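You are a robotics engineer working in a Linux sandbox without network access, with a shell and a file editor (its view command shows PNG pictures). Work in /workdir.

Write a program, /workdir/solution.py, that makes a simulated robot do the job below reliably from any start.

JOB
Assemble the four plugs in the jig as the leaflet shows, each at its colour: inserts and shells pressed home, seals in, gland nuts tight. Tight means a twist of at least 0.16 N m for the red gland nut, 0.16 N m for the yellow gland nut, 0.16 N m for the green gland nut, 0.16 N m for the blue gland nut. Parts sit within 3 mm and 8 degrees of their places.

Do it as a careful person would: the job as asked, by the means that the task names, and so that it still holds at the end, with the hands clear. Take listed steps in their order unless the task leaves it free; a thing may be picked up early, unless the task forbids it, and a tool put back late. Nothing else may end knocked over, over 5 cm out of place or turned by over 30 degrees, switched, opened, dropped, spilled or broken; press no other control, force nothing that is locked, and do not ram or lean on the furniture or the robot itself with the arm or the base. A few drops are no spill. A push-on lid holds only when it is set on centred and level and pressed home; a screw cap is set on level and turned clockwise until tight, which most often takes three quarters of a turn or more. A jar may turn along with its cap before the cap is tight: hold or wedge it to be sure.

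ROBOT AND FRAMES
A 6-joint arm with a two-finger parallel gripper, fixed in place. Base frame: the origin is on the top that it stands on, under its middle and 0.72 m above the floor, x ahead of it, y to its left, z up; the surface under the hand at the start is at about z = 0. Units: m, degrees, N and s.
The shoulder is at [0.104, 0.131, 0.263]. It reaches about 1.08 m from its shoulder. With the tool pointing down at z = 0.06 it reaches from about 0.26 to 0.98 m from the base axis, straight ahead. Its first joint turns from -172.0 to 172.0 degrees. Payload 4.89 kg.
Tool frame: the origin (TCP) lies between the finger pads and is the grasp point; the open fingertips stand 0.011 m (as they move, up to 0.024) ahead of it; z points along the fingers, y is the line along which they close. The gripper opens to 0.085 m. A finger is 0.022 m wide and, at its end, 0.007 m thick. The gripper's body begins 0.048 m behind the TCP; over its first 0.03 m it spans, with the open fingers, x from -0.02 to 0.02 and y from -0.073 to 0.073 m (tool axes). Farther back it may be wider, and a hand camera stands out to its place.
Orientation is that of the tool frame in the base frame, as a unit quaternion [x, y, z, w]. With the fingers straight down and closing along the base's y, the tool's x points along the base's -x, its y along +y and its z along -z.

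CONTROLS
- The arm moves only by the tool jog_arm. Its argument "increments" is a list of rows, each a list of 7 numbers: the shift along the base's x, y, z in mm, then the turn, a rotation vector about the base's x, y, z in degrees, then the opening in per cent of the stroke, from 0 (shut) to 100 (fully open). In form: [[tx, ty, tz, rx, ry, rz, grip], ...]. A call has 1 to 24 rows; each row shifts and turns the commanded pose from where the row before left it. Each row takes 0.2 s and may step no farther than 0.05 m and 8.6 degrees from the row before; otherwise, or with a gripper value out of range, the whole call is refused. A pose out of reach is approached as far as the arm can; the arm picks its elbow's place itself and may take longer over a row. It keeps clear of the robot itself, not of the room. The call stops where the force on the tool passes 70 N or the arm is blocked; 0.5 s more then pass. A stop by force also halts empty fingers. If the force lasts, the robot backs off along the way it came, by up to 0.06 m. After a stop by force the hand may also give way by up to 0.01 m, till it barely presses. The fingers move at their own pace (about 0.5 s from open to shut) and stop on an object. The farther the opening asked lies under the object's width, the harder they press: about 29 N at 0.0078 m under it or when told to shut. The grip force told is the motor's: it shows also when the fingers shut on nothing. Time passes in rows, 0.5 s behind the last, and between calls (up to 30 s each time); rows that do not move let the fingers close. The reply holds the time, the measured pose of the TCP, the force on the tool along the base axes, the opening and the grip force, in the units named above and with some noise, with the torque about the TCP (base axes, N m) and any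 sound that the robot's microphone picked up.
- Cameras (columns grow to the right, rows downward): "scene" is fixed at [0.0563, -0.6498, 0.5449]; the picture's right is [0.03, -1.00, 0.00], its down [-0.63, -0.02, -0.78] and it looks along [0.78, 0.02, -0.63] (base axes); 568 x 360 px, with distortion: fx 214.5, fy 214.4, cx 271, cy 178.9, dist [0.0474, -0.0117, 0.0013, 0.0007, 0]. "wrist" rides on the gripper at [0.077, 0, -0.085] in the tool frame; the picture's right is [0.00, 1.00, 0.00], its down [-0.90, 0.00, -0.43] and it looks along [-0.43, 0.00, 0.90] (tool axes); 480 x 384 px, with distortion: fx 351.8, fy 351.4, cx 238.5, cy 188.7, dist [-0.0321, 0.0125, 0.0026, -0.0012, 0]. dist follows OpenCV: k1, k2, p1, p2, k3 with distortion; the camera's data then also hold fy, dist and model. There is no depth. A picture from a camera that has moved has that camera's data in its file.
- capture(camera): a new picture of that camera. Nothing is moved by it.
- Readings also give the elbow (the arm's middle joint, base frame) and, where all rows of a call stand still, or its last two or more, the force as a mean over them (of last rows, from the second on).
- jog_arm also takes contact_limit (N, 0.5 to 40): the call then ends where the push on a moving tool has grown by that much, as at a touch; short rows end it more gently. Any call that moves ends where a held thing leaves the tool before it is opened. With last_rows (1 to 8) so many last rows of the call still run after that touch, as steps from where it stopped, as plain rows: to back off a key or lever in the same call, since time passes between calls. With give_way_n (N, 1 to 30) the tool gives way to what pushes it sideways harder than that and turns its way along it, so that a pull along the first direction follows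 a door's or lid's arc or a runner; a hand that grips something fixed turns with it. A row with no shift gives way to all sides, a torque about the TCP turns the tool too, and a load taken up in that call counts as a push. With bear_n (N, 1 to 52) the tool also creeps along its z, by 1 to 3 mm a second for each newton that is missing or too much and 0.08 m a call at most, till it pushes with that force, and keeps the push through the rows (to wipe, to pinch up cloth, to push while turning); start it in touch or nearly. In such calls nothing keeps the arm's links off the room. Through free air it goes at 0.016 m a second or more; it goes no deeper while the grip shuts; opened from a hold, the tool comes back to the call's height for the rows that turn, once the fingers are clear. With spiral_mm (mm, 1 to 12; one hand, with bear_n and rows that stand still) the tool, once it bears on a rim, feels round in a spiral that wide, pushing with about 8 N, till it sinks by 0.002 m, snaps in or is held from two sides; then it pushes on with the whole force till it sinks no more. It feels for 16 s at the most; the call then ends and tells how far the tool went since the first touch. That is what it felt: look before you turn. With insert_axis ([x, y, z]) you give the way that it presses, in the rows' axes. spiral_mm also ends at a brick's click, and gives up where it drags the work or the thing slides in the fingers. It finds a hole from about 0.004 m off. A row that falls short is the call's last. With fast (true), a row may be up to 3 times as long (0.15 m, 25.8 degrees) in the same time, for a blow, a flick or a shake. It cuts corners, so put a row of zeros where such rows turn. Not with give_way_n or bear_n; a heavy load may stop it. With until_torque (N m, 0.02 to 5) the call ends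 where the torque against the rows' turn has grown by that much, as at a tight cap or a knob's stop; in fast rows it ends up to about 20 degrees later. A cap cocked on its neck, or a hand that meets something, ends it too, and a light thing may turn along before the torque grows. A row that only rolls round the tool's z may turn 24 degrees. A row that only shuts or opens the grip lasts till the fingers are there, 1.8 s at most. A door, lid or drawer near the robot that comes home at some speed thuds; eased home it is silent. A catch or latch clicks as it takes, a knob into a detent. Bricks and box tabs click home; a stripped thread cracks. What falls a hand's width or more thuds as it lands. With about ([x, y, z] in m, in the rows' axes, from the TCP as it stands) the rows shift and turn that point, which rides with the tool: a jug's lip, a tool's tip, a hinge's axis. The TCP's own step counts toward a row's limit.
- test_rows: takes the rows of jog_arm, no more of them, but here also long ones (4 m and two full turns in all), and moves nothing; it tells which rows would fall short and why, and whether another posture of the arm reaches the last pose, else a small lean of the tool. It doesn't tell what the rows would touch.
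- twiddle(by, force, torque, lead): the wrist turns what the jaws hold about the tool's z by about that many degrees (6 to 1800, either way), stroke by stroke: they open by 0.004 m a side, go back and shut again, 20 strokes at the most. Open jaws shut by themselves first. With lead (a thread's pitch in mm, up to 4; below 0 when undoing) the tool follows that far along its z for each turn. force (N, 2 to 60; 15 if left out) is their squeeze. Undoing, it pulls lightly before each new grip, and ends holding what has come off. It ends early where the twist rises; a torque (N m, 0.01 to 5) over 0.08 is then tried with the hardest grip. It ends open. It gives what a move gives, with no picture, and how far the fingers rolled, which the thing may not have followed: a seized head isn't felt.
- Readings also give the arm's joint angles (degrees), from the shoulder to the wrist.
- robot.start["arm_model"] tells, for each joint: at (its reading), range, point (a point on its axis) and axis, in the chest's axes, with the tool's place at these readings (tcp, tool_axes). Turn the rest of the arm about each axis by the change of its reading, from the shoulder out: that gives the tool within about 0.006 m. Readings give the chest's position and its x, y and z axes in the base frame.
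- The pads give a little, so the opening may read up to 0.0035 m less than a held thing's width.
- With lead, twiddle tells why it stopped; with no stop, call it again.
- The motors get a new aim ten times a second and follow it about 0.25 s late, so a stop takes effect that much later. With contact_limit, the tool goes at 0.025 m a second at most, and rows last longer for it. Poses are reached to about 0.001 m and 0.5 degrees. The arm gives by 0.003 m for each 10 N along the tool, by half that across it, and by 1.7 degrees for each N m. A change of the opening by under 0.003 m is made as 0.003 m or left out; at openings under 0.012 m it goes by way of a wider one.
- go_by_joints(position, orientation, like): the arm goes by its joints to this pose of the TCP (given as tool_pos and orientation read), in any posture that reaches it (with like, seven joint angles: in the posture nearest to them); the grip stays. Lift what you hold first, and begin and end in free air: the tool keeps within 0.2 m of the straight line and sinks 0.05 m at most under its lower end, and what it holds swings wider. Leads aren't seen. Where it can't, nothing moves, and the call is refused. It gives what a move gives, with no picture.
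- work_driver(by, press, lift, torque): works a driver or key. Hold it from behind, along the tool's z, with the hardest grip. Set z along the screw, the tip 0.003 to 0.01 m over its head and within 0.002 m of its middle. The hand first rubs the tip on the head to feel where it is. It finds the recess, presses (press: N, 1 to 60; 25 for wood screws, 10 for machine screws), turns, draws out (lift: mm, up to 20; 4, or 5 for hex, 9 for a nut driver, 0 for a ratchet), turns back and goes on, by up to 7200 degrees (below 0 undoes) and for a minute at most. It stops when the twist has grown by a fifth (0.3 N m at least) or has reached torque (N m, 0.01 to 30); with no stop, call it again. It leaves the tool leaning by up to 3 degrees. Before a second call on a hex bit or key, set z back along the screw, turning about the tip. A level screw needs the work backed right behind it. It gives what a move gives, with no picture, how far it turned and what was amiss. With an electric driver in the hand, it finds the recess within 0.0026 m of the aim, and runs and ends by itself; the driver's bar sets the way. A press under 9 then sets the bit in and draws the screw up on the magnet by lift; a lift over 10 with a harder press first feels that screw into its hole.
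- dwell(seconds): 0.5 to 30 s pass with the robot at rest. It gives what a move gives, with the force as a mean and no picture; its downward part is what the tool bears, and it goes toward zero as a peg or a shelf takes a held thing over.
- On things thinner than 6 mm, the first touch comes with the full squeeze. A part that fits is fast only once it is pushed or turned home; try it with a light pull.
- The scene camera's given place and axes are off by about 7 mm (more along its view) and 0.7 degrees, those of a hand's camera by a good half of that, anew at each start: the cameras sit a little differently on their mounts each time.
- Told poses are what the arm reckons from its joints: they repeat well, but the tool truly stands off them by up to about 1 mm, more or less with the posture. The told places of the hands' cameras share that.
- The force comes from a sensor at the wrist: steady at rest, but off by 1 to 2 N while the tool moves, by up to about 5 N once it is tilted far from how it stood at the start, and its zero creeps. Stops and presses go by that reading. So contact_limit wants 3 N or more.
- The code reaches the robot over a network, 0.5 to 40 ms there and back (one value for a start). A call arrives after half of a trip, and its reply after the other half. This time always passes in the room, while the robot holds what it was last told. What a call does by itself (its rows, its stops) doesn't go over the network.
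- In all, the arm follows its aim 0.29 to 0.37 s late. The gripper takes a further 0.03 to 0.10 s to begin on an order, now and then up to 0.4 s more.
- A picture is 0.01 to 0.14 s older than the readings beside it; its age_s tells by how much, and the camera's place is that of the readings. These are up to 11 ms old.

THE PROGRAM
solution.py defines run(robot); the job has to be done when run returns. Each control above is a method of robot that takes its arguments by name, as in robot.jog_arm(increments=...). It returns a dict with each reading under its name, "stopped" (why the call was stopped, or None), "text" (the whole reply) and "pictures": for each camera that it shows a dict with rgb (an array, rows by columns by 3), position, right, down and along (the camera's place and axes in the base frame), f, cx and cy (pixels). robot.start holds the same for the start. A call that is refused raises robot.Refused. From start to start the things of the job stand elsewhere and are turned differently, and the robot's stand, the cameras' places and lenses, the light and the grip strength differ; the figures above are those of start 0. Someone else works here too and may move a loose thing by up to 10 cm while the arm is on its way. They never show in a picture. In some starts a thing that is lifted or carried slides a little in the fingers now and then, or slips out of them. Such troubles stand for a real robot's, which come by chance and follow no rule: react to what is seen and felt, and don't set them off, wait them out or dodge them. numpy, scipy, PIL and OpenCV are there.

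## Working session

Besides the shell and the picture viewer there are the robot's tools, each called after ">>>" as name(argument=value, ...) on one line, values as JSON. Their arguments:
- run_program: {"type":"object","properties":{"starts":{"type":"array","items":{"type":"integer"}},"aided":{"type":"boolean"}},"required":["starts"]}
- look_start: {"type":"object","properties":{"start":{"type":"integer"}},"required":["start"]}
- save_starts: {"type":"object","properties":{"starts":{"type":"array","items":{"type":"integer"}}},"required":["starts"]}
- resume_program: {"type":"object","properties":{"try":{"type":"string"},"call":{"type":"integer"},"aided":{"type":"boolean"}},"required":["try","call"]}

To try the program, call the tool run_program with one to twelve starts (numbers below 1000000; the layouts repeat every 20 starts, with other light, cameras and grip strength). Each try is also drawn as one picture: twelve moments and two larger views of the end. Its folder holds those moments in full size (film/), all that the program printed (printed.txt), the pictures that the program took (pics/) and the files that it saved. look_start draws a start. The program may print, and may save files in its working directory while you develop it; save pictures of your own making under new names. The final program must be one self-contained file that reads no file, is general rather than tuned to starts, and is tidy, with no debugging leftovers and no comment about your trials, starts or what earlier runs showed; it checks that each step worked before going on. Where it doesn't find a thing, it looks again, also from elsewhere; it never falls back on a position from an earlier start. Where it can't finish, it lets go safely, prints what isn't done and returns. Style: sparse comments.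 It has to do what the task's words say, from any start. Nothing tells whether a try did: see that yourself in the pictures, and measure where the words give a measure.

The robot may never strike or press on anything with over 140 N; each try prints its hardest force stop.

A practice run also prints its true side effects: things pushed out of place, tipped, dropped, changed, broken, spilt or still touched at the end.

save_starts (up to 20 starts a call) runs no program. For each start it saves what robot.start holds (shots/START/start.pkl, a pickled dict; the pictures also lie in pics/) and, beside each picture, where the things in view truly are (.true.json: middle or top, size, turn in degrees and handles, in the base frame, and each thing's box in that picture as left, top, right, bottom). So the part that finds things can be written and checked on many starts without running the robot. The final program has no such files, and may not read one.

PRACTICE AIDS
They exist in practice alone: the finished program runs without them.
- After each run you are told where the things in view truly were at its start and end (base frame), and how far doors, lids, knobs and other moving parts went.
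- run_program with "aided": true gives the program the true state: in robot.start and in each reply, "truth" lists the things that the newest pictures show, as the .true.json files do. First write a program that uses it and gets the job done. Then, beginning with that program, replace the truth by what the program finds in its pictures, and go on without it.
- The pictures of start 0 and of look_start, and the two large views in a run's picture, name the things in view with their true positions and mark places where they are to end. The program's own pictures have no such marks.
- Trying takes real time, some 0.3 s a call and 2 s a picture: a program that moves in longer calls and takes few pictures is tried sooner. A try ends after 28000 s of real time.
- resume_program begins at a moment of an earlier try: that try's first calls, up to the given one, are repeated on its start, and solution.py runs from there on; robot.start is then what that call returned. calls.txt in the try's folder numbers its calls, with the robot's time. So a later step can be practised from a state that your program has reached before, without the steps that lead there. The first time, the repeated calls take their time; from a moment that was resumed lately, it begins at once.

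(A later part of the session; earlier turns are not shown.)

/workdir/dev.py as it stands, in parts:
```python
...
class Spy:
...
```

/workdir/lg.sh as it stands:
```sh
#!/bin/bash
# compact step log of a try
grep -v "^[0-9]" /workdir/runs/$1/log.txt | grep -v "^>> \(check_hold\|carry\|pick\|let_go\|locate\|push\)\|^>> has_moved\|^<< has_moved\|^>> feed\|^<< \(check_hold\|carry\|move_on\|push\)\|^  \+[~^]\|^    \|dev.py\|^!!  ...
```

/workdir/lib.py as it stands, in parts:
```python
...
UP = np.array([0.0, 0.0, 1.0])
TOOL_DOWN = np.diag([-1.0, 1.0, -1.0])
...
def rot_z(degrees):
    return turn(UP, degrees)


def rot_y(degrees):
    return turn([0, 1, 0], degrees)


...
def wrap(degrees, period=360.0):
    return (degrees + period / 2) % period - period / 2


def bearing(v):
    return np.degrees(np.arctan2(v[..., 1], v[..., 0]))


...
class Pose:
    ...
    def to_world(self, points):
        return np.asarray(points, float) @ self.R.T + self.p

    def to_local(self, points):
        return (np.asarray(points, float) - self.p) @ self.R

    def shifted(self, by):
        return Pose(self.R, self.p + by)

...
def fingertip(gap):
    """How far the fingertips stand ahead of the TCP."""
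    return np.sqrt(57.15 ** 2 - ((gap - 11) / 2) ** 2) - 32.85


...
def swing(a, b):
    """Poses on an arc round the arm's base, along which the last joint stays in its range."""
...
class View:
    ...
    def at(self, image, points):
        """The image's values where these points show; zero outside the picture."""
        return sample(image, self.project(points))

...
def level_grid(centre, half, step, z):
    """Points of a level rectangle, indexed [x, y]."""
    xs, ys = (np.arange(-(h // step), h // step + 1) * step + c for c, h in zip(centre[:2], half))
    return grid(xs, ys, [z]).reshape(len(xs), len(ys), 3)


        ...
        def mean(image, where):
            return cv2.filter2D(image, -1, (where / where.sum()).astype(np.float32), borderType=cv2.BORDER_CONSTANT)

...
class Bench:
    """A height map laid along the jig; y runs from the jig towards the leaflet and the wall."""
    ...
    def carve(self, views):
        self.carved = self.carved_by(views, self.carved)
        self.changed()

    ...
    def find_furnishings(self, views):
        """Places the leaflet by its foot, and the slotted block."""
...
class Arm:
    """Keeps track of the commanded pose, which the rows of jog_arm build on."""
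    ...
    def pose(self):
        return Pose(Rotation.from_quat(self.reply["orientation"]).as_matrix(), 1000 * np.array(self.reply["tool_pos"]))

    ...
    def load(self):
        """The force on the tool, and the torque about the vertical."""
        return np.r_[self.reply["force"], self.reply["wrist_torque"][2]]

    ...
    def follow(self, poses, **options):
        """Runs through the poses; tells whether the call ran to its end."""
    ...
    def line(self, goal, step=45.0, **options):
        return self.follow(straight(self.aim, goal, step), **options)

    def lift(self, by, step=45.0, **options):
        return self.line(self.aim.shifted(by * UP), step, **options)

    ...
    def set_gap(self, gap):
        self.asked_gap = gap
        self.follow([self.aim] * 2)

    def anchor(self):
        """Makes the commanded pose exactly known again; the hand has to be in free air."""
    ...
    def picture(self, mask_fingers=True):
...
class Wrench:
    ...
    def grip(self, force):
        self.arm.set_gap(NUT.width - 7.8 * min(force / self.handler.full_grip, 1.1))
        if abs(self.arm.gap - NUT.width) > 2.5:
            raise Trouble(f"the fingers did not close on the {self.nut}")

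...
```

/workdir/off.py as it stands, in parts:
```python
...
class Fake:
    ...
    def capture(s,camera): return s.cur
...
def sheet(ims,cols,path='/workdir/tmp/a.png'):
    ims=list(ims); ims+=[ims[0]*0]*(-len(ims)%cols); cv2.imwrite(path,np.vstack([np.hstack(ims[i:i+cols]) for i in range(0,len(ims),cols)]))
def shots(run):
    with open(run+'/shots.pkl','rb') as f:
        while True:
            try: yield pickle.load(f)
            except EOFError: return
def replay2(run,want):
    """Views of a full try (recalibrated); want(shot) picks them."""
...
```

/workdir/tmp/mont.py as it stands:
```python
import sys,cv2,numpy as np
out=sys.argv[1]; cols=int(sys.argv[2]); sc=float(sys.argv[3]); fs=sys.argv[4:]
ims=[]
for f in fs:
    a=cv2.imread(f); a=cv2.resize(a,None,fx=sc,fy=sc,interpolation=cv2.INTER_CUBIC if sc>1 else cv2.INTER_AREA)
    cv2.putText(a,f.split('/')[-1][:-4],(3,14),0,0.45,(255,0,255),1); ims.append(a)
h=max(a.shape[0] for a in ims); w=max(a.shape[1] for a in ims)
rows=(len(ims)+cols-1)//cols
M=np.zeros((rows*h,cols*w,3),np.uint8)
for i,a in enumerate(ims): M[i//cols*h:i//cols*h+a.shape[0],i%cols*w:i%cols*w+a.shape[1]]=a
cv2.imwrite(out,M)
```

```bash
cd /workdir; cat tmp/moved.py; ./lg.sh 020_start12 150 | head -150
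```

```text
import sys,glob; sys.path.insert(0,'/workdir')
from off import shots
import numpy as np
# things other than the parts that moved during a try
for d in sorted(sum((glob.glob(f'/workdir/runs/{r}_*') for r in sys.argv[1:]),[])):
    seen={}
    for s in shots(d):
        for t in s['truth'] or []:
            if not any(k in t['name'] for k in('seal','insert','shell','nut')):
                c=np.array(t['centre'])*1000; L=seen.setdefault(t['name'],[])
                if not L or np.linalg.norm(L[-1][1]-c)>2.5: L.append((s['n'],c))
    for k,L in seen.items():
        if len(L)>1: print(d[14:],k,[(n,c.round().tolist()) for n,c in L][:4])
>> get_ready call 0
>> take . call 24
== leaflet [-20. 200.   0.] 210.0
>> install insert red call 50
>> move_on red insert red call 50
== located red insert <273.8 -223.0 27.2 tilt 0.2 x@91> err [-0.2  0.   0.2] true tilt 0 dyaw -0.1
>> reach red insert . call 56
<< reach <270.8 -221.3 56.5 tilt 170.2 x@-29>
== hover red insert 0.71 err [-0.2  0.   0.2] true tilt 0 dyaw -0.1
== in hand [ 8.7 -0.1 28.5] lean -10.0 [0.84] err [-0.5  0.2  0.3] true tilt 0 dyaw -0.6
== in hand [ 8.6 -0.1 28.7] lean -9.9 [0.81] err [0.  0.4 0.6] true tilt 0 dyaw -0.1
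>> fit <260.6 -459.5 30.2 tilt 0.0 x@90> call 68
<< feed True
>> install insert yellow call 83
>> move_on yellow insert yellow call 83
== located yellow insert <208.1 -202.9 28.0 tilt 0.7 x@94> err [ 0.1 -0.9  0. ] true tilt 0 dyaw 0.1
>> reach yellow insert . call 89
<< reach <208.3 -202.8 57.6 tilt 160.5 x@-41>
== hover yellow insert 0.83 err [ 0.1 -0.9  0. ] true tilt 0 dyaw 0.1
== in hand [ 7.9 -0.1 28.7] lean -9.4 [0.63..] err [ 0.5 -0.   0.2] true tilt 10
!! carry the arm was stopped on its way: stopped in row 8: the held thing left the tool; the commanded pose is now the measured one
!! install the arm was stopped on its way: stopped in row 8: the held thing left the tool; the commanded pose is now the measured one
>> recover . call 99
PRINT Trouble: the arm was stopped on its way: stopped in row 8: the held thing left the tool; the commanded pose is now the measured one.
>> install insert yellow call 101
>> take call 101
== stock blue insert <233.9 -403.5 14.7 tilt 47.6 x@7>
>> move_on yellow insert yellow call 137
== located yellow insert <190.1 -263.8 28.4 tilt 3.4 x@96> err [ 0.1 -0.8  0.4] true tilt 3 dyaw -0.4
>> reach yellow insert . call 143
<< reach <191.6 -264.0 57.9 tilt 162.2 x@-130>
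== hover yellow insert 0.85 err [ 0.1 -0.8  0.4] true tilt 3 dyaw -0.4
== in hand [10.2 -0.1 29. ] lean -19.9 [0.83] err [ 0.  -0.5  0.6] true tilt 3 dyaw -0.6
== in hand [10.1 -0.1 29.3] lean -19.9 [0.84] err [0.  0.2 0.5] true tilt 0 dyaw -1.2
>> fit <260.5 -533.5 30.2 tilt 0.0 x@90> call 155
<< feed False
<< feed False
<< feed False
<< feed False
<< feed False
<< feed False
<< feed False
<< feed False
<< feed False
!! fit the yellow insert does not go in
!! install the yellow insert does not go in
>> recover . call 285
PRINT Trouble: the yellow insert does not go in.
>> put_away call 286
>> install insert green call 294
>> move_on green insert green call 294
!! locate the green insert is not where it was
== located green insert None 
!! install the green insert is not where it was
>> recover . call 301
PRINT Trouble: the green insert is not where it was.
>> install insert green call 303
>> take call 303
== stock blue insert <233.9 -403.5 14.7 tilt 47.6 x@7>
>> move_on green insert green call 338
== located green insert <167.4 -595.2 27.4 tilt 0.1 x@88> err [ 0.4 -0.2  0.4] true tilt 0 dyaw -0.2
>> reach green insert . call 344
<< reach <167.4 -595.3 54.1 tilt 179.9 x@73>
== hover green insert 0.6 err [ 0.4 -0.2  0.4] true tilt 0 dyaw -0.2
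== in hand [-0.5 -0.1 26.6] lean 0.1 [0.65..] err [-0.5 -0.9  0.6] true tilt 0 dyaw -0.4
== in hand [-0.7 -0.1 26.8] lean 0.1 [0.61..] err [-0.2 -0.2 -0. ] true tilt 0 dyaw -0.0
>> fit <260.3 -607.5 30.2 tilt 0.0 x@90> call 356
<< feed True
>> install insert blue call 377
>> move_on blue insert blue call 377
== located blue insert <234.0 -403.4 15.6 tilt 47.5 x@6> err [-0.  -0.4  0.6] true tilt 48
>> reach blue insert . call 384
<< reach <234.4 -406.9 33.8 tilt 152.5 x@96>
== hover blue insert 0.84 err [-0.  -0.4  0.6] true tilt 48
== in hand [-5.2 -0.1 17.6] lean -19.7 [0.84] err [ 0.1 -1.3  0.1] true tilt 48
== in hand [-5.3 -0.2 17.8] lean -19.9 [0.78..] err [ 0.3 -1.   0.2] true tilt 1 dyaw -1.4
>> fit <260.1 -681.5 38.2 tilt 0.0 x@90> call 396
<< feed True
>> press blue insert 32 call 412
<< press 0.77
>> install insert yellow call 423
>> move_on yellow insert yellow call 423
== located yellow insert <100.5 -510.8 27.1 tilt 0.8 x@90> err [ 0.5 -0.8  0.1] true tilt 1 dyaw -0.6
>> reach yellow insert . call 430
<< reach <100.1 -510.8 53.8 tilt 179.2 x@75>
== hover yellow insert 0.79 err [ 0.5 -0.8  0.1] true tilt 1 dyaw -0.6
== in hand [-0.7 -0.1 26.6] lean -0.2 [0.83] err [-0.6  0.1 -0.3] true tilt 1 dyaw -0.3
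!! carry the arm was stopped on its way: stopped in row 6: the held thing left the tool; the commanded pose is now the measured one
!! install the arm was stopped on its way: stopped in row 6: the held thing left the tool; the commanded pose is now the measured one
>> recover . call 440
PRINT Trouble: the arm was stopped on its way: stopped in row 6: the held thing left the tool; the commanded pose is now the measured one.
>> install insert yellow call 442
>> take call 442
== stock yellow insert <238.5 -490.3 67.1 tilt 21.2 x@-167>
>> move_on yellow insert yellow call 478
== located yellow insert <238.4 -490.2 67.0 tilt 20.7 x@-168> err [ 0.4 -0.2  0. ] true tilt 21
>> reach yellow insert . call 491
<< reach <229.2 -492.3 92.0 tilt 159.3 x@-167>
== hover yellow insert 0.87 err [ 0.4 -0.2  0. ] true tilt 21
== in hand [ 0.2 -0.1 27. ] lean -0.2 [0.85] err [ 0.4 -0.6  0.6] true tilt 21
== in hand [ 5.1 -0.1 29.3] lean -7.5 [0.42..] err [ 0.2 -1.8 -1.7] true tilt 8 dyaw -19.6
== in hand [ 5.1 -0.1 29. ] lean -7.7 [0.61..] err [ 0.2 -2.5 -0.9] true tilt 6 dyaw -19.4
>> fit <260.5 -533.5 30.2 tilt 0.0 x@90> call 509
<< feed False
<< feed False
<< feed False
<< feed False
<< feed False
<< feed False
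<< feed False
<< feed False
<< feed False
!! fit the yellow insert does not go in
!! install the yellow insert does not go in
>> recover . call 660
PRINT Trouble: the yellow insert does not go in.
>> put_away call 661
>> install insert yellow call 669
>> move_on yellow insert yellow call 669
== located yellow insert <100.7 -370.1 27.2 tilt 0.6 x@118> err [-0.3 -1.1  0.2] true tilt 0 dyaw -0.7
>> reach yellow insert . call 676
<< reach <100.9 -369.9 53.9 tilt 179.4 x@-17>
== hover yellow insert 0.76 err [-0.3 -1.1  0.2] true tilt 0 dyaw -0.7
== in hand [ 0.2 -0.1 27.5] lean -10.7 [0.57..] err [-0.2  0.3  0.2] true tilt 10
== in hand [-6.1 -0.1 30.2] lean -11.3 [0.4..] err [-0.   0.4 -0.3] true tilt 4 dyaw -29.9
== in hand [-6.2 -0.  30.3] lean -11.4 [0.59..] err [ 0.3  1.1 -0.3] true tilt 4 dyaw -31.3
>> fit <260.5 -533.5 30.2 tilt 0.0 x@90> call 693
<< feed False
<< feed False
<< feed False
<< feed False
<< feed False
<< feed False
<< feed False
<< feed False
<< feed False
!! fit the yellow insert does not go in
!! install the yellow insert does not go in
>> recover . call 875
PRINT Trouble: the yellow insert does not go in.
>> put_away call 876
>> install insert yellow call 884
>> move_on yellow insert yellow call 884
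== located yellow insert <101.3 -370.7 27.7 tilt 0.3 x@128> err [ 0.3 -0.7  0.7] true tilt 0 dyaw 0.7
>> reach yellow insert . call 891
<< reach <101.3 -370.6 54.5 tilt 179.7 x@68>
== hover yellow insert 0.82 err [ 0.3 -0.7  0.7] true tilt 0 dyaw 0.7
== in hand [-0.2 -0.1 27.6] lean 0.1 [0.76..] err [ 0.1 -0.   0.4] true tilt 0 dyaw -0.1
== in hand [-7.7 -0.  29.3] lean 15.8 [0.47..] err [-1.6 -1.5 -1.7] true tilt 10
== in hand [-10.3  -0.1  29.3] lean 30.6 [0.57..] err [-1.3 -0.2 -2.3] true tilt 10
```

```bash
cd /workdir; python3 - <<'E'
import sys; sys.path.insert(0,'/workdir')
from off import shots
import numpy as np
S=shots('/workdir/runs/020_start12')
names=set()
last={}
for s in S:
    for t in s['truth'] or []:
        names.add(t['name'])
        if not any(t['name'].endswith(k) for k in('seal','insert','shell','nut')) or t['name']=='yellow insert' or t['name']=='yellow plug insert':
            c=np.array(t['centre'])*1000
            if t['name'] not in last or np.linalg.norm(last[t['name']]-c)>2.5:
                if s['n']<1000: print(s['n'],s['tag'],t['name'],c.round(1),t.get('yaw'),t.get('tilt'))
                last[t['name']]=c
print(names)
E
sed -n '/^>> pick yellow insert/,/^>> take/p' runs/020_start12/log.txt | head -40 | cut -c1-220
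```

```text
{'red gland nut', 'cord seal', 'blue plug shell', 'yellow pin insert', 'yellow plug shell', 'blue gland nut', 'green gland nut', 'red pin insert', 'red plug shell', 'yellow gland nut', 'green pin insert', 'blue pin insert', 'green plug shell'}
>> pick yellow insert <208.3 -202.8 57.6 tilt 160.5 x@-41> call 93
94 t=129 jog 3 {'contact_limit': 6} [ 208.3 -202.9   57.9] F [-0.1, -0.9, 1.7] T [0.04, -0.1, -0.06] gap 43.2 0.1 j6 148.4 
95 t=131 jog 2  [ 208.4 -202.8   58.1] F [-0.5, -0.2, 0.8] T [-0.01, -0.12, -0.07] gap 30.8 30.7 j6 148.4 
96 t=132 jog 3  [ 208.2 -202.3   84.9] F [0.1, -0.7, -1.2] T [0.08, -0.04, -0.06] gap 30.8 30.4 j6 148.4 
>> carry . call 96
>> check_hold call 96
97 capture check_hold
== in hand [ 7.9 -0.1 28.7] lean -9.4 [0.63, 0.56, 0.67, 0.67, 0.6, 0.52, 0.51, 0.39] err [ 0.5 -0.   0.2] true tilt 10
<< check_hold 6.32
99 t=136 jog 11  [ 261.5 -444.7  130.3] F [0.3, 0.2, 1.2] T [-0.07, 0.01, 0.0] gap 21.9 0.2 j6 145.5 heard: thud / stopped in row 8: the held thing left the tool; the commanded pose is now the measured one
!! carry the arm was stopped on its way: stopped in row 8: the held thing left the tool; the commanded pose is now the measured one
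!! move_on the arm was stopped on its way: stopped in row 8: the held thing left the tool; the commanded pose is now the measured one
!! install the arm was stopped on its way: stopped in row 8: the held thing left the tool; the commanded pose is now the measured one
>> recover . call 99
PRINT Trouble: the arm was stopped on its way: stopped in row 8: the held thing left the tool; the commanded pose is now the measured one.
100 t=138 jog 2  [ 261.6 -444.6  130.1] F [0.0, 0.2, 1.0] T [-0.06, -0.04, 0.0] gap 30.0 0.2 j6 145.5 
101 t=139 jog 1 {'contact_limit': 12} [ 261.4 -444.5  135.2] F [-0.3, 0.0, 0.9] T [-0.03, -0.08, -0.04] gap 30.0 0.1 j6 145.5 
>> install insert yellow call 101
>> take call 101
>> pick yellow insert <191.6 -264.0 57.9 tilt 162.2 x@-130> call 147
148 t=207 jog 3 {'contact_limit': 6} [ 192.3 -264.    58.9] F [0.4, -0.6, 0.8] T [0.06, 0.04, 0.04] gap 43.5 0.1 j6 -148.4 
149 t=209 jog 2  [ 192.2 -263.9   59. ] F [0.9, 0.2, 1.0] T [0.02, 0.09, 0.12] gap 30.8 30.6 j6 -148.4 
150 t=210 jog 3  [ 192.6 -264.5   86.3] F [0.9, -0.5, -2.2] T [0.16, 0.19, 0.03] gap 30.8 30.2 j6 -148.3 
>> carry . call 150
>> check_hold call 150
151 capture check_hold
== in hand [10.2 -0.1 29. ] lean -19.9 [0.83] err [ 0.  -0.5  0.6] true tilt 3 dyaw -0.6
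<< check_hold 0.31
153 t=214 jog 9  [ 260.7 -533.1   92.5] F [0.5, -0.2, -2.1] T [0.14, 0.18, 0.03] gap 30.8 30.3 j6 -136.1 
>> check_hold call 154
155 capture check_hold
== in hand [10.1 -0.1 29.3] lean -19.9 [0.84] err [0.  0.2 0.5] true tilt 0 dyaw -1.2
<< check_hold 0.29
<< carry (<260.5 -533.5 30.2 tilt 0.0 x@90>, True)
>> fit <260.5 -533.5 30.2 tilt 0.0 x@90> call 155
156 t=215 jog 1  [ 260.5 -533.6   88.8] F [0.9, -0.4, -1.7] T [0.16, 0.24, 0.05] gap 30.8 30.3 j6 -136.2 
157 t=216 jog 1 {'contact_limit': 5} [ 260.6 -533.5   86.1] F [0.8, -0.6, -1.8] T [0.18, 0.22, 0.06] gap 30.8 30.7 j6 -136.2 
158 t=217 jog 1 {'contact_limit': 5} [ 260.7 -534.3   85.2] F [0.8, -0.5, -1.7] T [0.18, 0.23, 0.06] gap 30.8 29.7 j6 -136.2 stopped in row 1: the force on the tool changed by as much as was asked; the commanded pose now
159 t=218 jog 1 {'contact_limit': 5} [ 260.7 -534.2   85.3] F [0.8, -0.2, -1.1] T [0.1, 0.22, 0.04] gap 30.8 29.6 j6 -136.2 stopped in row 1: the force on the tool changed by as much as was asked; the commanded pose now 
160 t=219 jog 7 {'contact_limit': 4} [ 260.7 -534.    85.3] F [1.1, -0.4, -1.5] T [0.1, 0.22, 0.05] gap 30.8 30.2 j6 -136.2 stopped in row 3: the force on the tool changed by as much as was asked; the commanded pose now 
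```

```bash
cd /workdir; ls runs/020_start12 | head -60 | tr '\n' ' '; cd runs/020_start12; python3 ../../tmp/mont.py ../../tmp/m.png 4 0.8 hold_0065.jpg hold_0097.jpg hold_0151.jpg hold_0155.jpg hold_04*.jpg hold_05*.jpg hold_06*.jpg
```

```text
calls.txt film film.png hold_0064.jpg hold_0068.jpg hold_0097.jpg hold_0151.jpg hold_0155.jpg hold_0352.jpg hold_0356.jpg hold_0392.jpg hold_0396.jpg hold_0438.jpg hold_0499.jpg hold_0504.jpg hold_0509.jpg hold_0684.jpg hold_0689.jpg hold_0693.jpg hold_0899.jpg hold_0904.jpg hold_0909.jpg hold_0913.jpg hold_0918.jpg hold_0944.jpg hold_0949.jpg hold_0953.jpg hold_1146.jpg hold_1151.jpg hold_1156.jpg hold_1161.jpg hold_1166.jpg hold_1378.jpg hold_1382.jpg hold_1410.jpg hold_1414.jpg hold_1447.jpg hold_1451.jpg hold_1480.jpg hold_1484.jpg hold_1518.jpg hold_1522.jpg hold_1557.jpg hold_1561.jpg hold_1599.jpg hold_1603.jpg hold_1682.jpg hold_1686.jpg hold_1768.jpg hold_1772.jpg hold_1791.jpg hold_1795.jpg hold_1814.jpg hold_1818.jpg hold_1837.jpg hold_1841.jpg hold_1860.jpg hold_1864.jpg hold_1885.jpg hold_1889.jpg [ WARN:0@0.009] global loadsave.cpp:275 findDecoder imread_('hold_0065.jpg'): can't open/read file: check file path/integrity
Traceback (most recent call last):
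  File "/workdir/runs/020_start12/../../tmp/mont.py", line 5, in <module>
    a=cv2.imread(f); a=cv2.resize(a,None,fx=sc,fy=sc,interpolation=cv2.INTER_CUBIC if sc>1 else cv2.INTER_AREA)
                       ~~~~~~~~~~^^^^^^^^^^^^^^^^^^^^^^^^^^^^^^^^^^^^^^^^^^^^^^^^^^^^^^^^^^^^^^^^^^^^^^^^^^^^^^
cv2.error: OpenCV(4.12.0) /io/opencv/modules/imgproc/src/resize.cpp:4208: error: (-215:Assertion failed) !ssize.empty() in function 'resize'
```

View /workdir/tmp/m.png

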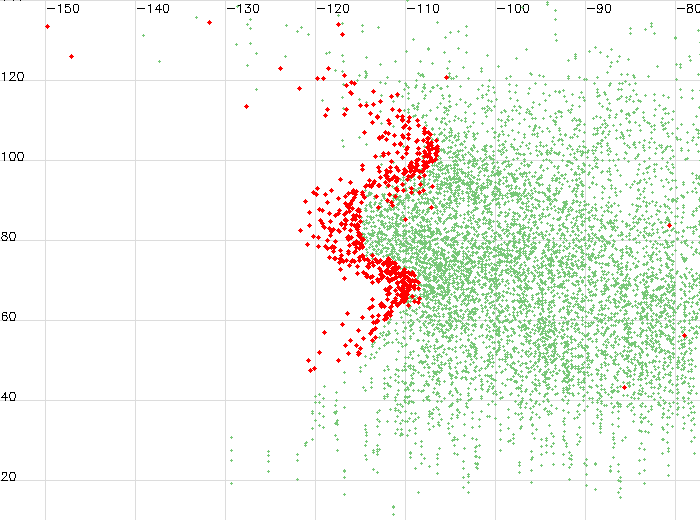

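```bash
cd /workdir/runs/020_start12; python3 ../../tmp/mont.py ../../tmp/m.png 4 0.8 hold_0064.jpg hold_0097.jpg hold_0151.jpg hold_0155.jpg hold_0438.jpg hold_0499.jpg hold_0504.jpg hold_0509.jpg hold_0684.jpg hold_0689.jpg hold_0899.jpg hold_0904.jpg
```

```text
(no output)
```

View /workdir/tmp/m.png

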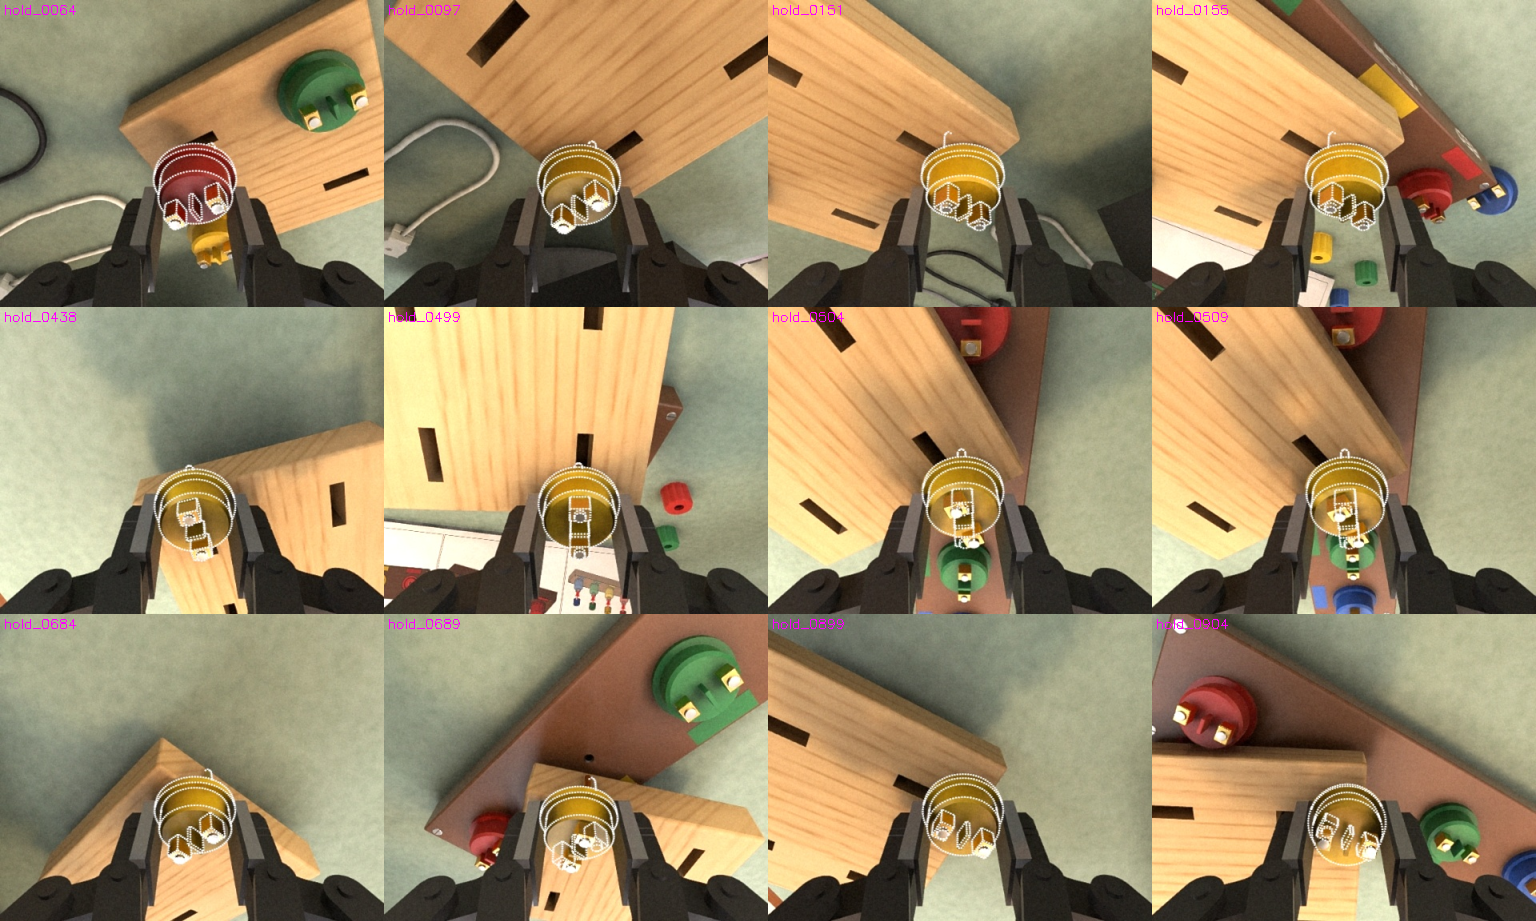

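```bash
cd /workdir; cat off.py | head -70; python3 - <<'E'
import sys; sys.path.insert(0,'/workdir')
from off import shots
import numpy as np, cv2
S=shots('/workdir/runs/020_start12')
ims=[]
for s in S:
    if 50<=s['n']<=94 or 137<=s['n']<=148 or 423<=s['n']<=436 or 478<=s['n']<=496:
        im=s['pictures']['wrist']['rgb'][:,:,::-1]; f=f"tmp/s_{s['n']:04d}.png"; cv2.imwrite(f,im); ims.append(f)
print(ims)
E
python3 tmp/mont.py tmp/m.png 4 0.8 tmp/s_00[89]*.png tmp/s_01[34]*.png tmp/s_04[2389]*.png
```

```text
"""Offline helpers: rebuild views from a logged try."""
import sys; sys.path.insert(0,'/workdir')
from lib import *
from dev import *
import glob
class Fake:
    def __init__(s,start): s.start=start
    def capture(s,camera): return s.cur
def replay(run,tags=None):
    meta=pickle.load(open(run+'/meta.pkl','rb')); S=load(run+'/shots.pkl')
    f=Fake(S[0]); arm=Arm(f); arm.told_mount=Pose(*meta['told']); arm.mount=Pose(*meta['mount']); V=[]
    for i,r in enumerate(S):
        if i and tags and not tags(r): continue
        f.cur=r; arm.reply=r; v=arm.picture(); v.tag=r['tag']; v.n=r['n']; v.truth=r['truth']; v.gap=arm.gap
        if i==0: arm.bench_tint=v.bench_tint
        V.append(v)
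    return meta,V
DATA=[d for d in sorted(glob.glob('/workdir/runs/01[345]_start*')) if glob.glob(d+'/meta.pkl')]
SH={'insert':INSERT,'shell':SHELL,'nut':NUT,'seal':SEAL}
def shape_of(name): return SH[name.split()[-1]]
def draw(shape,pose,v,size=56,out=280):
    c=v.project(pose.p); s=v.K[0,0]/np.linalg.norm(pose.p-v.camera.p); k=out/(size*s)
    M=np.array([[k,0,out/2-k*c[0]],[0,k,out/2-k*c[1]]]); im=cv2.warpAffine(np.clip(v.rgb[:,:,::-1]*1.25,0,255).astype(np.uint8),M,(out,out),flags=cv2.INTER_CUBIC)
    P,_=shape.edges(pose.to_local(v.camera.p))
    for q in v.project(pose.to_world(P))@M[:,:2].T+M[:,2]: cv2.circle(im,(int(q[0]*16),int(q[1]*16)),14,(255,255,255),-1,cv2.LINE_AA,4)
    return im
def sheet(ims,cols,path='/workdir/tmp/a.png'):
    ims=list(ims); ims+=[ims[0]*0]*(-len(ims)%cols); cv2.imwrite(path,np.vstack([np.hstack(ims[i:i+cols]) for i in range(0,len(ims),cols)]))
def shots(run):
    with open(run+'/shots.pkl','rb') as f:
        while True:
            try: yield pickle.load(f)
            except EOFError: return
def replay2(run,want):
    """Views of a full try (recalibrated); want(shot) picks them."""
    cal=[]; f=None
    def make(r):
        f.cur=r; arm.reply=r; v=arm.picture(mask_fingers=r['tag']!='check_hold'); v.tag=r['tag']; v.n=r['n']; v.truth=r['truth']; v.gap=arm.gap; return v
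    for r in shots(run):
        if 'wrist' not in r['pictures']: continue
        if f is None: f=Fake(r); arm=Arm(f)
        if r['tag']=='':
            cal.append(make(r)); arm.bench_tint=cal[0].bench_tint; continue
        if cal:
            jig=Pose(*pickle.load(open([d for d in DATA if int(d.split('start')[1])==int(run.split('start')[1])%20][0]+'/meta.pkl','rb'))['jig'])
            jig,arm.mount=calibrate(cal,jig,arm.mount); cal=None
        if want(r): v=make(r); v.jig=jig; yield v
['tmp/s_0050.png', 'tmp/s_0053.png', 'tmp/s_0056.png', 'tmp/s_0060.png', 'tmp/s_0064.png', 'tmp/s_0068.png', 'tmp/s_0086.png', 'tmp/s_0089.png', 'tmp/s_0093.png', 'tmp/s_0137.png', 'tmp/s_0140.png', 'tmp/s_0143.png', 'tmp/s_0147.png', 'tmp/s_0427.png', 'tmp/s_0430.png', 'tmp/s_0434.png', 'tmp/s_0478.png', 'tmp/s_0481.png', 'tmp/s_0485.png', 'tmp/s_0488.png', 'tmp/s_0491.png', 'tmp/s_0495.png']
```

View /workdir/tmp/m.png

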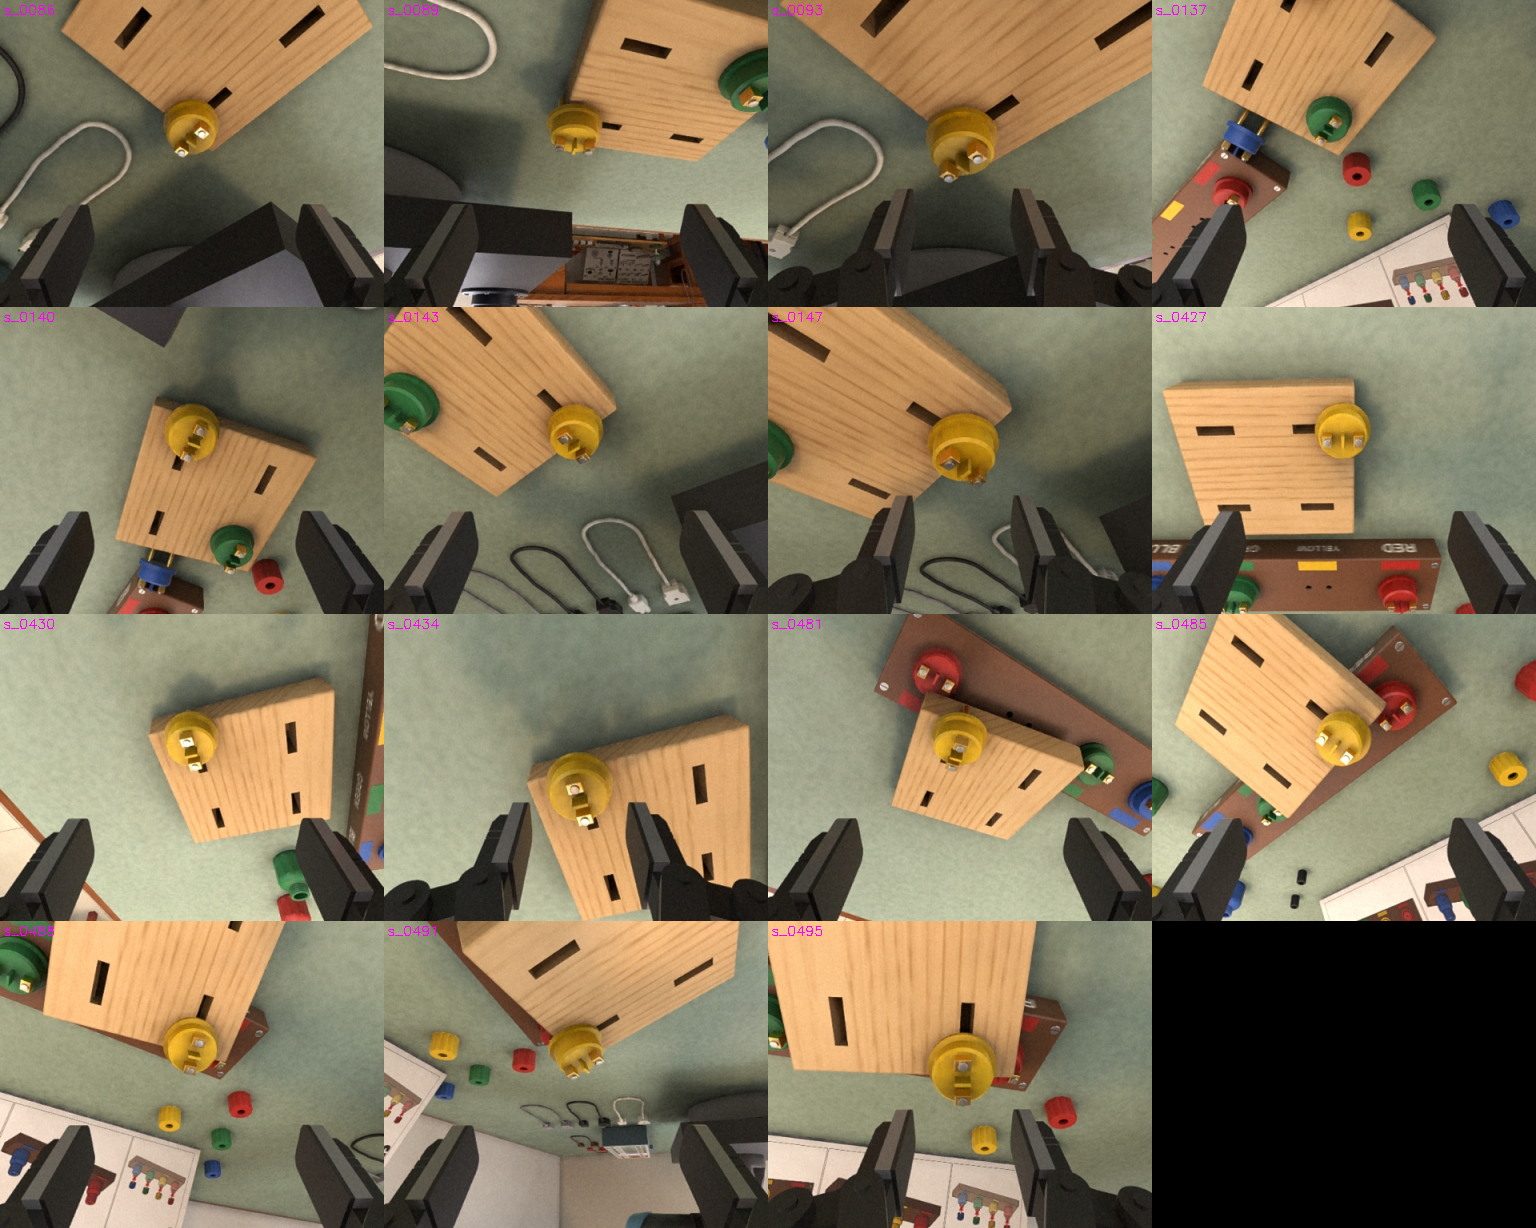

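```bash
cd /workdir; cat > tmp/j1.py <<'E'
import sys; sys.path.insert(0,'/workdir')
from off import *
V=list(replay2('/workdir/runs/020_start12',lambda r:r['n']<95 and r['tag']!='check_hold'))
jig=V[0].jig
b=Bench(jig); b.carve(V); b.find_furnishings(V); print('block',b.block.p,bearing(b.block.R[:,0]))
for t in V[-1].truth:
    print(t['name'],b.block.to_local(np.array(t['centre'])*1000),t['yaw']-bearing(b.block.R[:,0]),t['tilt'])
ims=[]
for v in V:
    if v.n in(50,53,56,60,86,89,93) or np.linalg.norm(v.camera.p-b.block.p)<400:
        cells=b.block.to_world(level_grid((0,0),(80,80),0.4,12))
        if v.at(v.clear,cells).mean()>0.7:
            im=np.ascontiguousarray(v.at(v.rgb,cells).clip(0,255).astype(np.uint8)[:,:,::-1])
            for k in range(0,401,25): cv2.line(im,(k,0),(k,6),(255,255,255)); cv2.line(im,(0,k),(6,k),(255,255,255))
            ims.append(im)
sheet(ims[-6:],3)
E
python3 tmp/j1.py
```

```text
Traceback (most recent call last):
  File "/workdir/tmp/j1.py", line 3, in <module>
    V=list(replay2('/workdir/runs/020_start12',lambda r:r['n']<95 and r['tag']!='check_hold'))
  File "/workdir/off.py", line 47, in replay2
    if want(r): v=make(r); v.jig=jig; yield v
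                                 ^^^
UnboundLocalError: cannot access local variable 'jig' where it is not associated with a value
```

View /workdir/tmp/a.png

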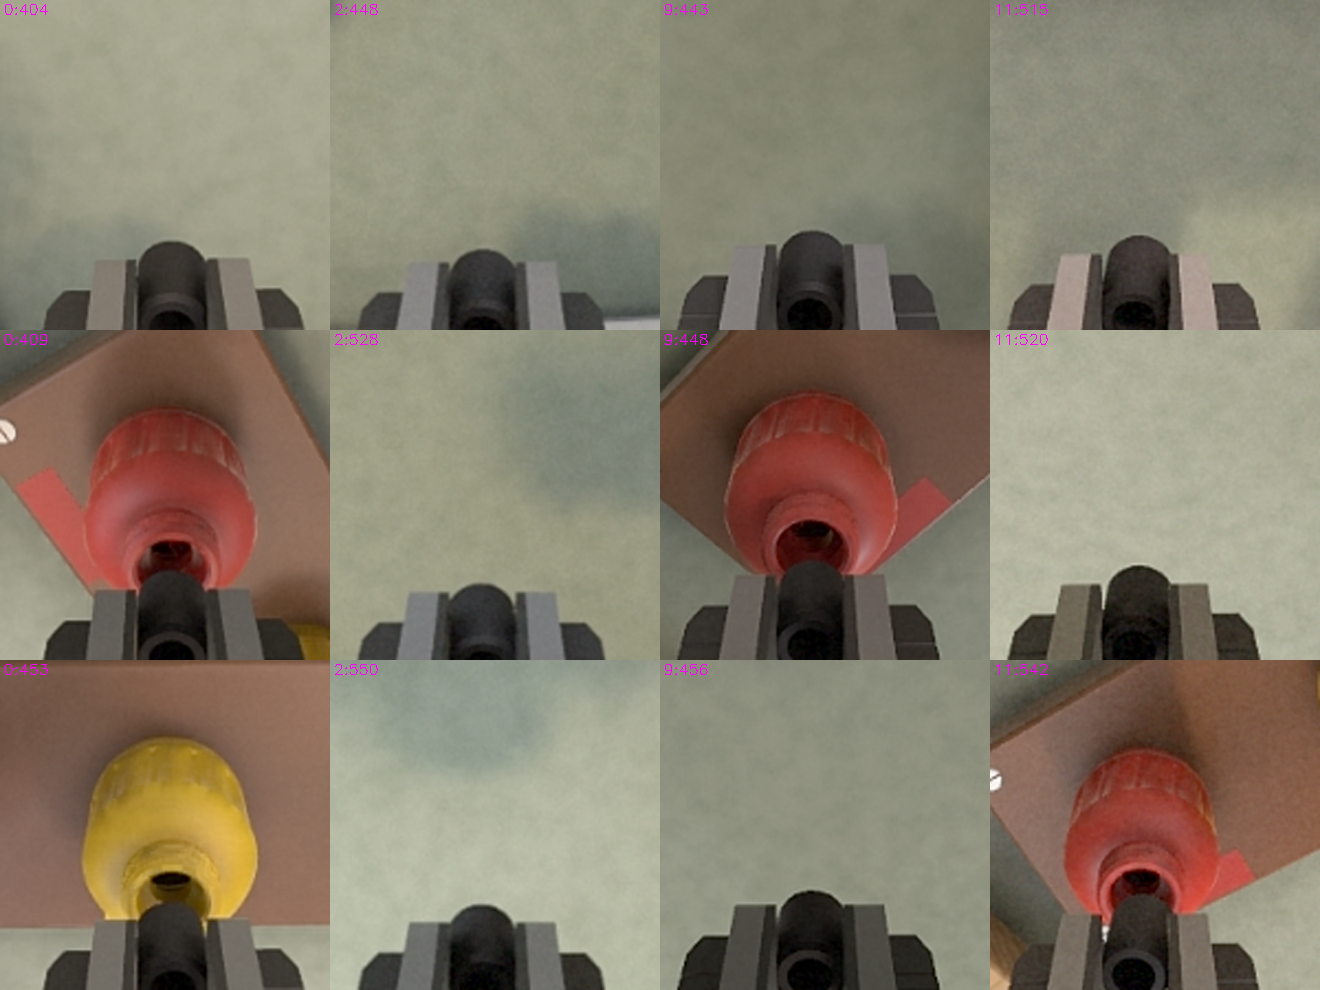

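```bash
cd /workdir; cat >> off.py <<'E'
def replay3(run,want):
    """Views of a try with its saved calibration."""
    m=pickle.load(open(run+'/meta2.pkl','rb')); f=None
    for r in shots(run):
        if 'wrist' not in r['pictures']: continue
        first_=f is None
        if first_: f=Fake(r); arm=Arm(f); arm.told_mount=Pose(*m['told']); arm.mount=Pose(*m['mount'])
        if first_ or want(r):
            f.cur=r; arm.reply=r; v=arm.picture(mask_fingers=r['tag']!='check_hold'); v.tag=r['tag']; v.n=r['n']; v.truth=r['truth']; v.gap=arm.gap; v.jig=Pose(*m['jig'])
            if first_: arm.bench_tint=v.bench_tint
            if want(r): yield v
E
sed -i 's/replay2/replay3/' tmp/j1.py; python3 tmp/j1.py && echo ok
```

```text
block [ 240.8 -256.5   11.5] -89.43197283291934
cord seal [518.2  65.1  -2.5] -83.56802716708066 0
cord seal [465.9 139.6  -2.5] -62.56802716708066 0
cord seal [527.3 176.   -2.5] 33.43197283291934 0
cord seal [726.   44.   -2.5] 123.43197283291934 0
red pin insert [202.7  17.2  17.5] -0.5680271670806576 0
red plug shell [553.7 -86.3  10.5] 35.43197283291934 0
red gland nut [101.3  76.2  -0.5] 28.431972832919342 0
yellow pin insert [-54.8 -32.2  16.5] 183.43197283291934 0
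yellow plug shell [673.6   6.5  10.5] -26.568027167080658 0
yellow gland nut [170.1 162.5  -0.5] 1.4319728329193424 0
green pin insert [32.8 32.9 15.5] 0.4319728329193424 0
green plug shell [456.7 -82.3  10.5] 53.43197283291934 0
green gland nut [ 83.2 174.4  -0.5] -10.568027167080658 0
blue pin insert [113.4 -12.9  10.5] 136.43197283291934 0
blue plug shell [569.4  88.6  10.5] 4.431972832919342 0
blue gland nut [ 39.2 266.8  -0.5] 177.43197283291934 0
ok
```

View /workdir/tmp/a.png

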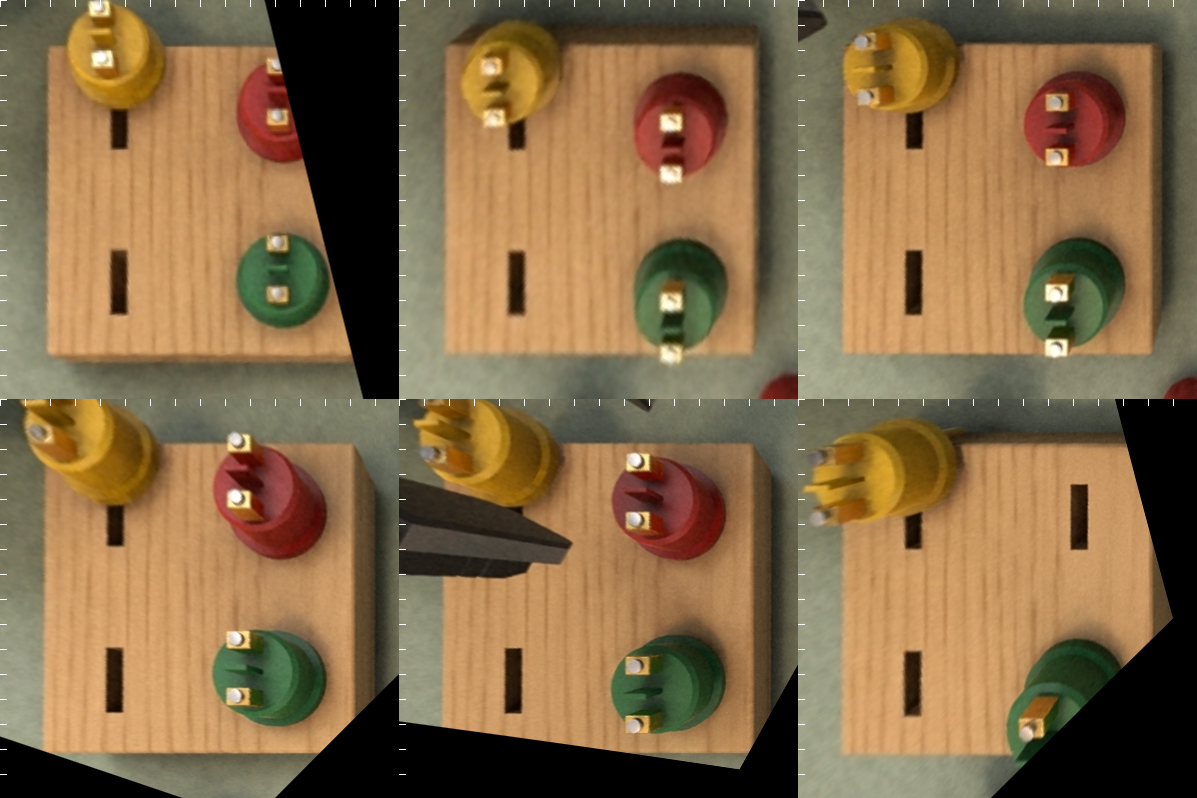

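```bash
cd /workdir; cat > tmp/j2.py <<'E'
import sys; sys.path.insert(0,'/workdir')
from off import *
for d in sorted(glob.glob('/workdir/runs/0[12][08]_start*')+glob.glob('/workdir/runs/017_*')):
    try: m=pickle.load(open(d+'/meta2.pkl','rb'))
    except Exception: continue
    V=[]
    for v in replay3(d,lambda r:r['tag'] in('','get_ready','take')):
        V.append(v)
        if len(V)>=15: break
    b=Bench(V[0].jig); b.carve(V); b.find_furnishings(V)
    print(d[14:],b.block and b.block.p,end=' ')
    for t in V[-1].truth:
        if 'insert' in t['name'] and b.block: print(b.block.to_local(np.array(t['centre'])*1000)+[0,0,12],round(wrap(t['yaw']-bearing(b.block.R[:,0]),90)),t['tilt'],end=' | ')
    print()
E
python3 tmp/j2.py
```

```text
020_start1 [ 744.5 -235.3   12. ] [-122.4   46.    19. ] -4 142 | [-110.8 -104.    22. ] 45 0 | [36.7 66.6 26. ] 5 6 | [ 88.3 -65.6  22. ] -14 0 | 
020_start10 [ 225.7 -330.    11.8] [-32.8  33.8  27.2] 0 0 | [-116.1  113.7   22.2] 33 0 | [32.5 33.2 27.2] 0 0 | [ 32.7 -33.2  27.2] 0 0 | 
020_start12 [ 241.5 -256.6   11.5] [-33.4  32.7  27.5] 1 0 | [-54.9 -33.1  28.5] 4 0 | [32.6 32.2 27.5] 1 0 | [113.3 -13.3  22.5] -43 0 | 
020_start13 [ 284.2 -304.8   11.4] [-32.8  33.8  27.6] 0 0 | [100.2  28.8  18.6] -42 106 | [ 33.2 -32.2  27.6] 0 0 | 
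020_start14 [ 217.1 -320.2   11.5] [114.5  53.9  22.5] 32 0 | [-32.2  33.4  27.5] 0 0 | [ 34.1 -32.8  27.5] 0 0 | [-32.2 -32.9  27.5] 0 0 | 
020_start15 [ 416.2 -151.3   11.6] [ 52.6 197.8  22.4] 39 0 | [-65.  -49.9  27.4] 3 4 | [32.8 33.2 27.4] 0 0 | [101.6 -52.8  19.4] -13 142 | 
020_start16 [ 468.4 -108.5   11.8] [-124.1   15.5   22.2] -35 0 | [-32.6 -33.6  27.2] 0 0 | [32.6 32.4 27.2] 0 0 | [ 33.  -33.2  27.2] 0 0 | 
020_start17 [ 400.3 -134.3   11.7] [-32.2  33.2  27.3] -1 0 | [-32.9 -33.5  27.3] -1 0 | [33.5 32.2 27.3] -1 0 | [ 33.6 -33.3  27.3] -1 0 | 
020_start18 [ 268.8 -230.2   11.7] [32.9 34.2 27.3] 0 0 | [-33.1  34.2  27.3] 0 0 | [ 32.9 -31.8  27.3] 0 0 | [ -80.1 -124.    19.3] -3 142 | 
020_start19 [ 281.2 -296.2   11.6] [ -13.2 -104.9   22.4] -8 0 | [-33.1 -32.3  27.4] 0 0 | [32.8 33.8 27.4] 0 0 | [ 93.9 -35.   22.4] 28 0 | 
020_start8 [ 178.3 -364.9   12.2] [-119.1   29.4   18.8] 9 142 | [-33.8 -32.4  26.8] -1 0 | [ 99.9 132.   21.8] 4 0 | [ 32.6 -33.2  26.8] -1 0 | 
```

```bash
cd /workdir; sed -n 88,97p runs/020_start12/calls.txt | cut -c1-200
cat > solution.py <<'E'
import sys; sys.path.insert(0,'/workdir')
from lib import *
from dev import *
def run(robot):
    spy=Spy(robot); m=pickle.load(open('/workdir/runs/020_start12/meta2.pkl','rb'))
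    st=dict(robot.start); st['pictures']=spy.capture(camera='wrist')['pictures']; spy.start=st
    arm=Arm(spy); arm.asked_gap=22
    def truth(tag):
        r=spy.capture(camera='wrist'); t=[t for t in r['truth'] if t['name']=='yellow pin insert'][0]
        cv2.imwrite(f'e_{spy.n:03d}.jpg',r['pictures']['wrist']['rgb'][:,:,::-1])
        print(tag,np.array(t['centre'])*1000,t['yaw'],t['tilt'],'load',arm.load,'T',arm.reply['wrist_torque'],'gap',round(arm.gap,1)); return t
    arm.line(arm.aim.shifted([32,0,0.5]),8)
    arm.set_gap(46); arm.lift(40,10)
    t=truth('dragged')
    for stroke in range(3):
        c=np.array(t['centre'])*1000; yaw=t['yaw']%180
        rim=c-0.6*UP; d=rim[2]-24-0.3
        # tool x (camera) points outward (+y)
        R0=rot_z(yaw+180)@TOOL_DOWN
        off=3.0
        contact=np.array([off,0,fingertip(37)-d])
        tool=Pose(R0,rim-R0@contact)
        arm.asked_gap=46
        arm.follow(swing(arm.aim,tool.shifted(35*UP))); arm.anchor()
        arm.line(tool.shifted(2*UP),10,contact_limit=5); arm.line(tool.shifted(-3*UP),2,contact_limit=3)
        print('touch at',arm.pose.p[2]-tool.p[2])
        arm.line(Pose(R0,arm.pose.p+0.5*UP))
        arm.set_gap(28); truth('gripped')
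        corner=np.array([-11,0,fingertip(37)]); z0=arm.aim.to_world(corner)[2]; xy=arm.aim.to_world(contact)
        for th in range(5,46,5):
            R=R0@rot_y(th); p=xy-R@contact; p[2]=z0-(R@corner)[2]
            arm.follow([Pose(R,p)])
            if th%10==5: truth(f'th {th}')
        arm.set_gap(46); arm.lift(40,10); arm.follow(swing(arm.aim,Pose(R0,arm.aim.p+15*UP)))
        t=truth('after')
        if t['centre'][2]>0.043: break
E
python3 - <<'E'
import sys; sys.path.insert(0,'/workdir')
from lib import *
R0=rot_z(94+180)@TOOL_DOWN; print(R0[:,0].round(2)); R=R0@rot_y(30); print(R@[-11,0,0],R[:,2])
E
```

```text
88 123.1 s jog_arm
89 123.1 s capture
90 124.8 s test_rows
91 127.1 s jog_arm
92 127.2 s test_rows
93 127.2 s capture
94 129.0 s jog_arm
95 130.9 s jog_arm
96 132.2 s jog_arm
97 132.3 s capture
[-0.07  1.    0.  ]
[ 0.66451966 -9.5030739  -5.5       ] [-0.03487824  0.49878203 -0.8660254 ]
```

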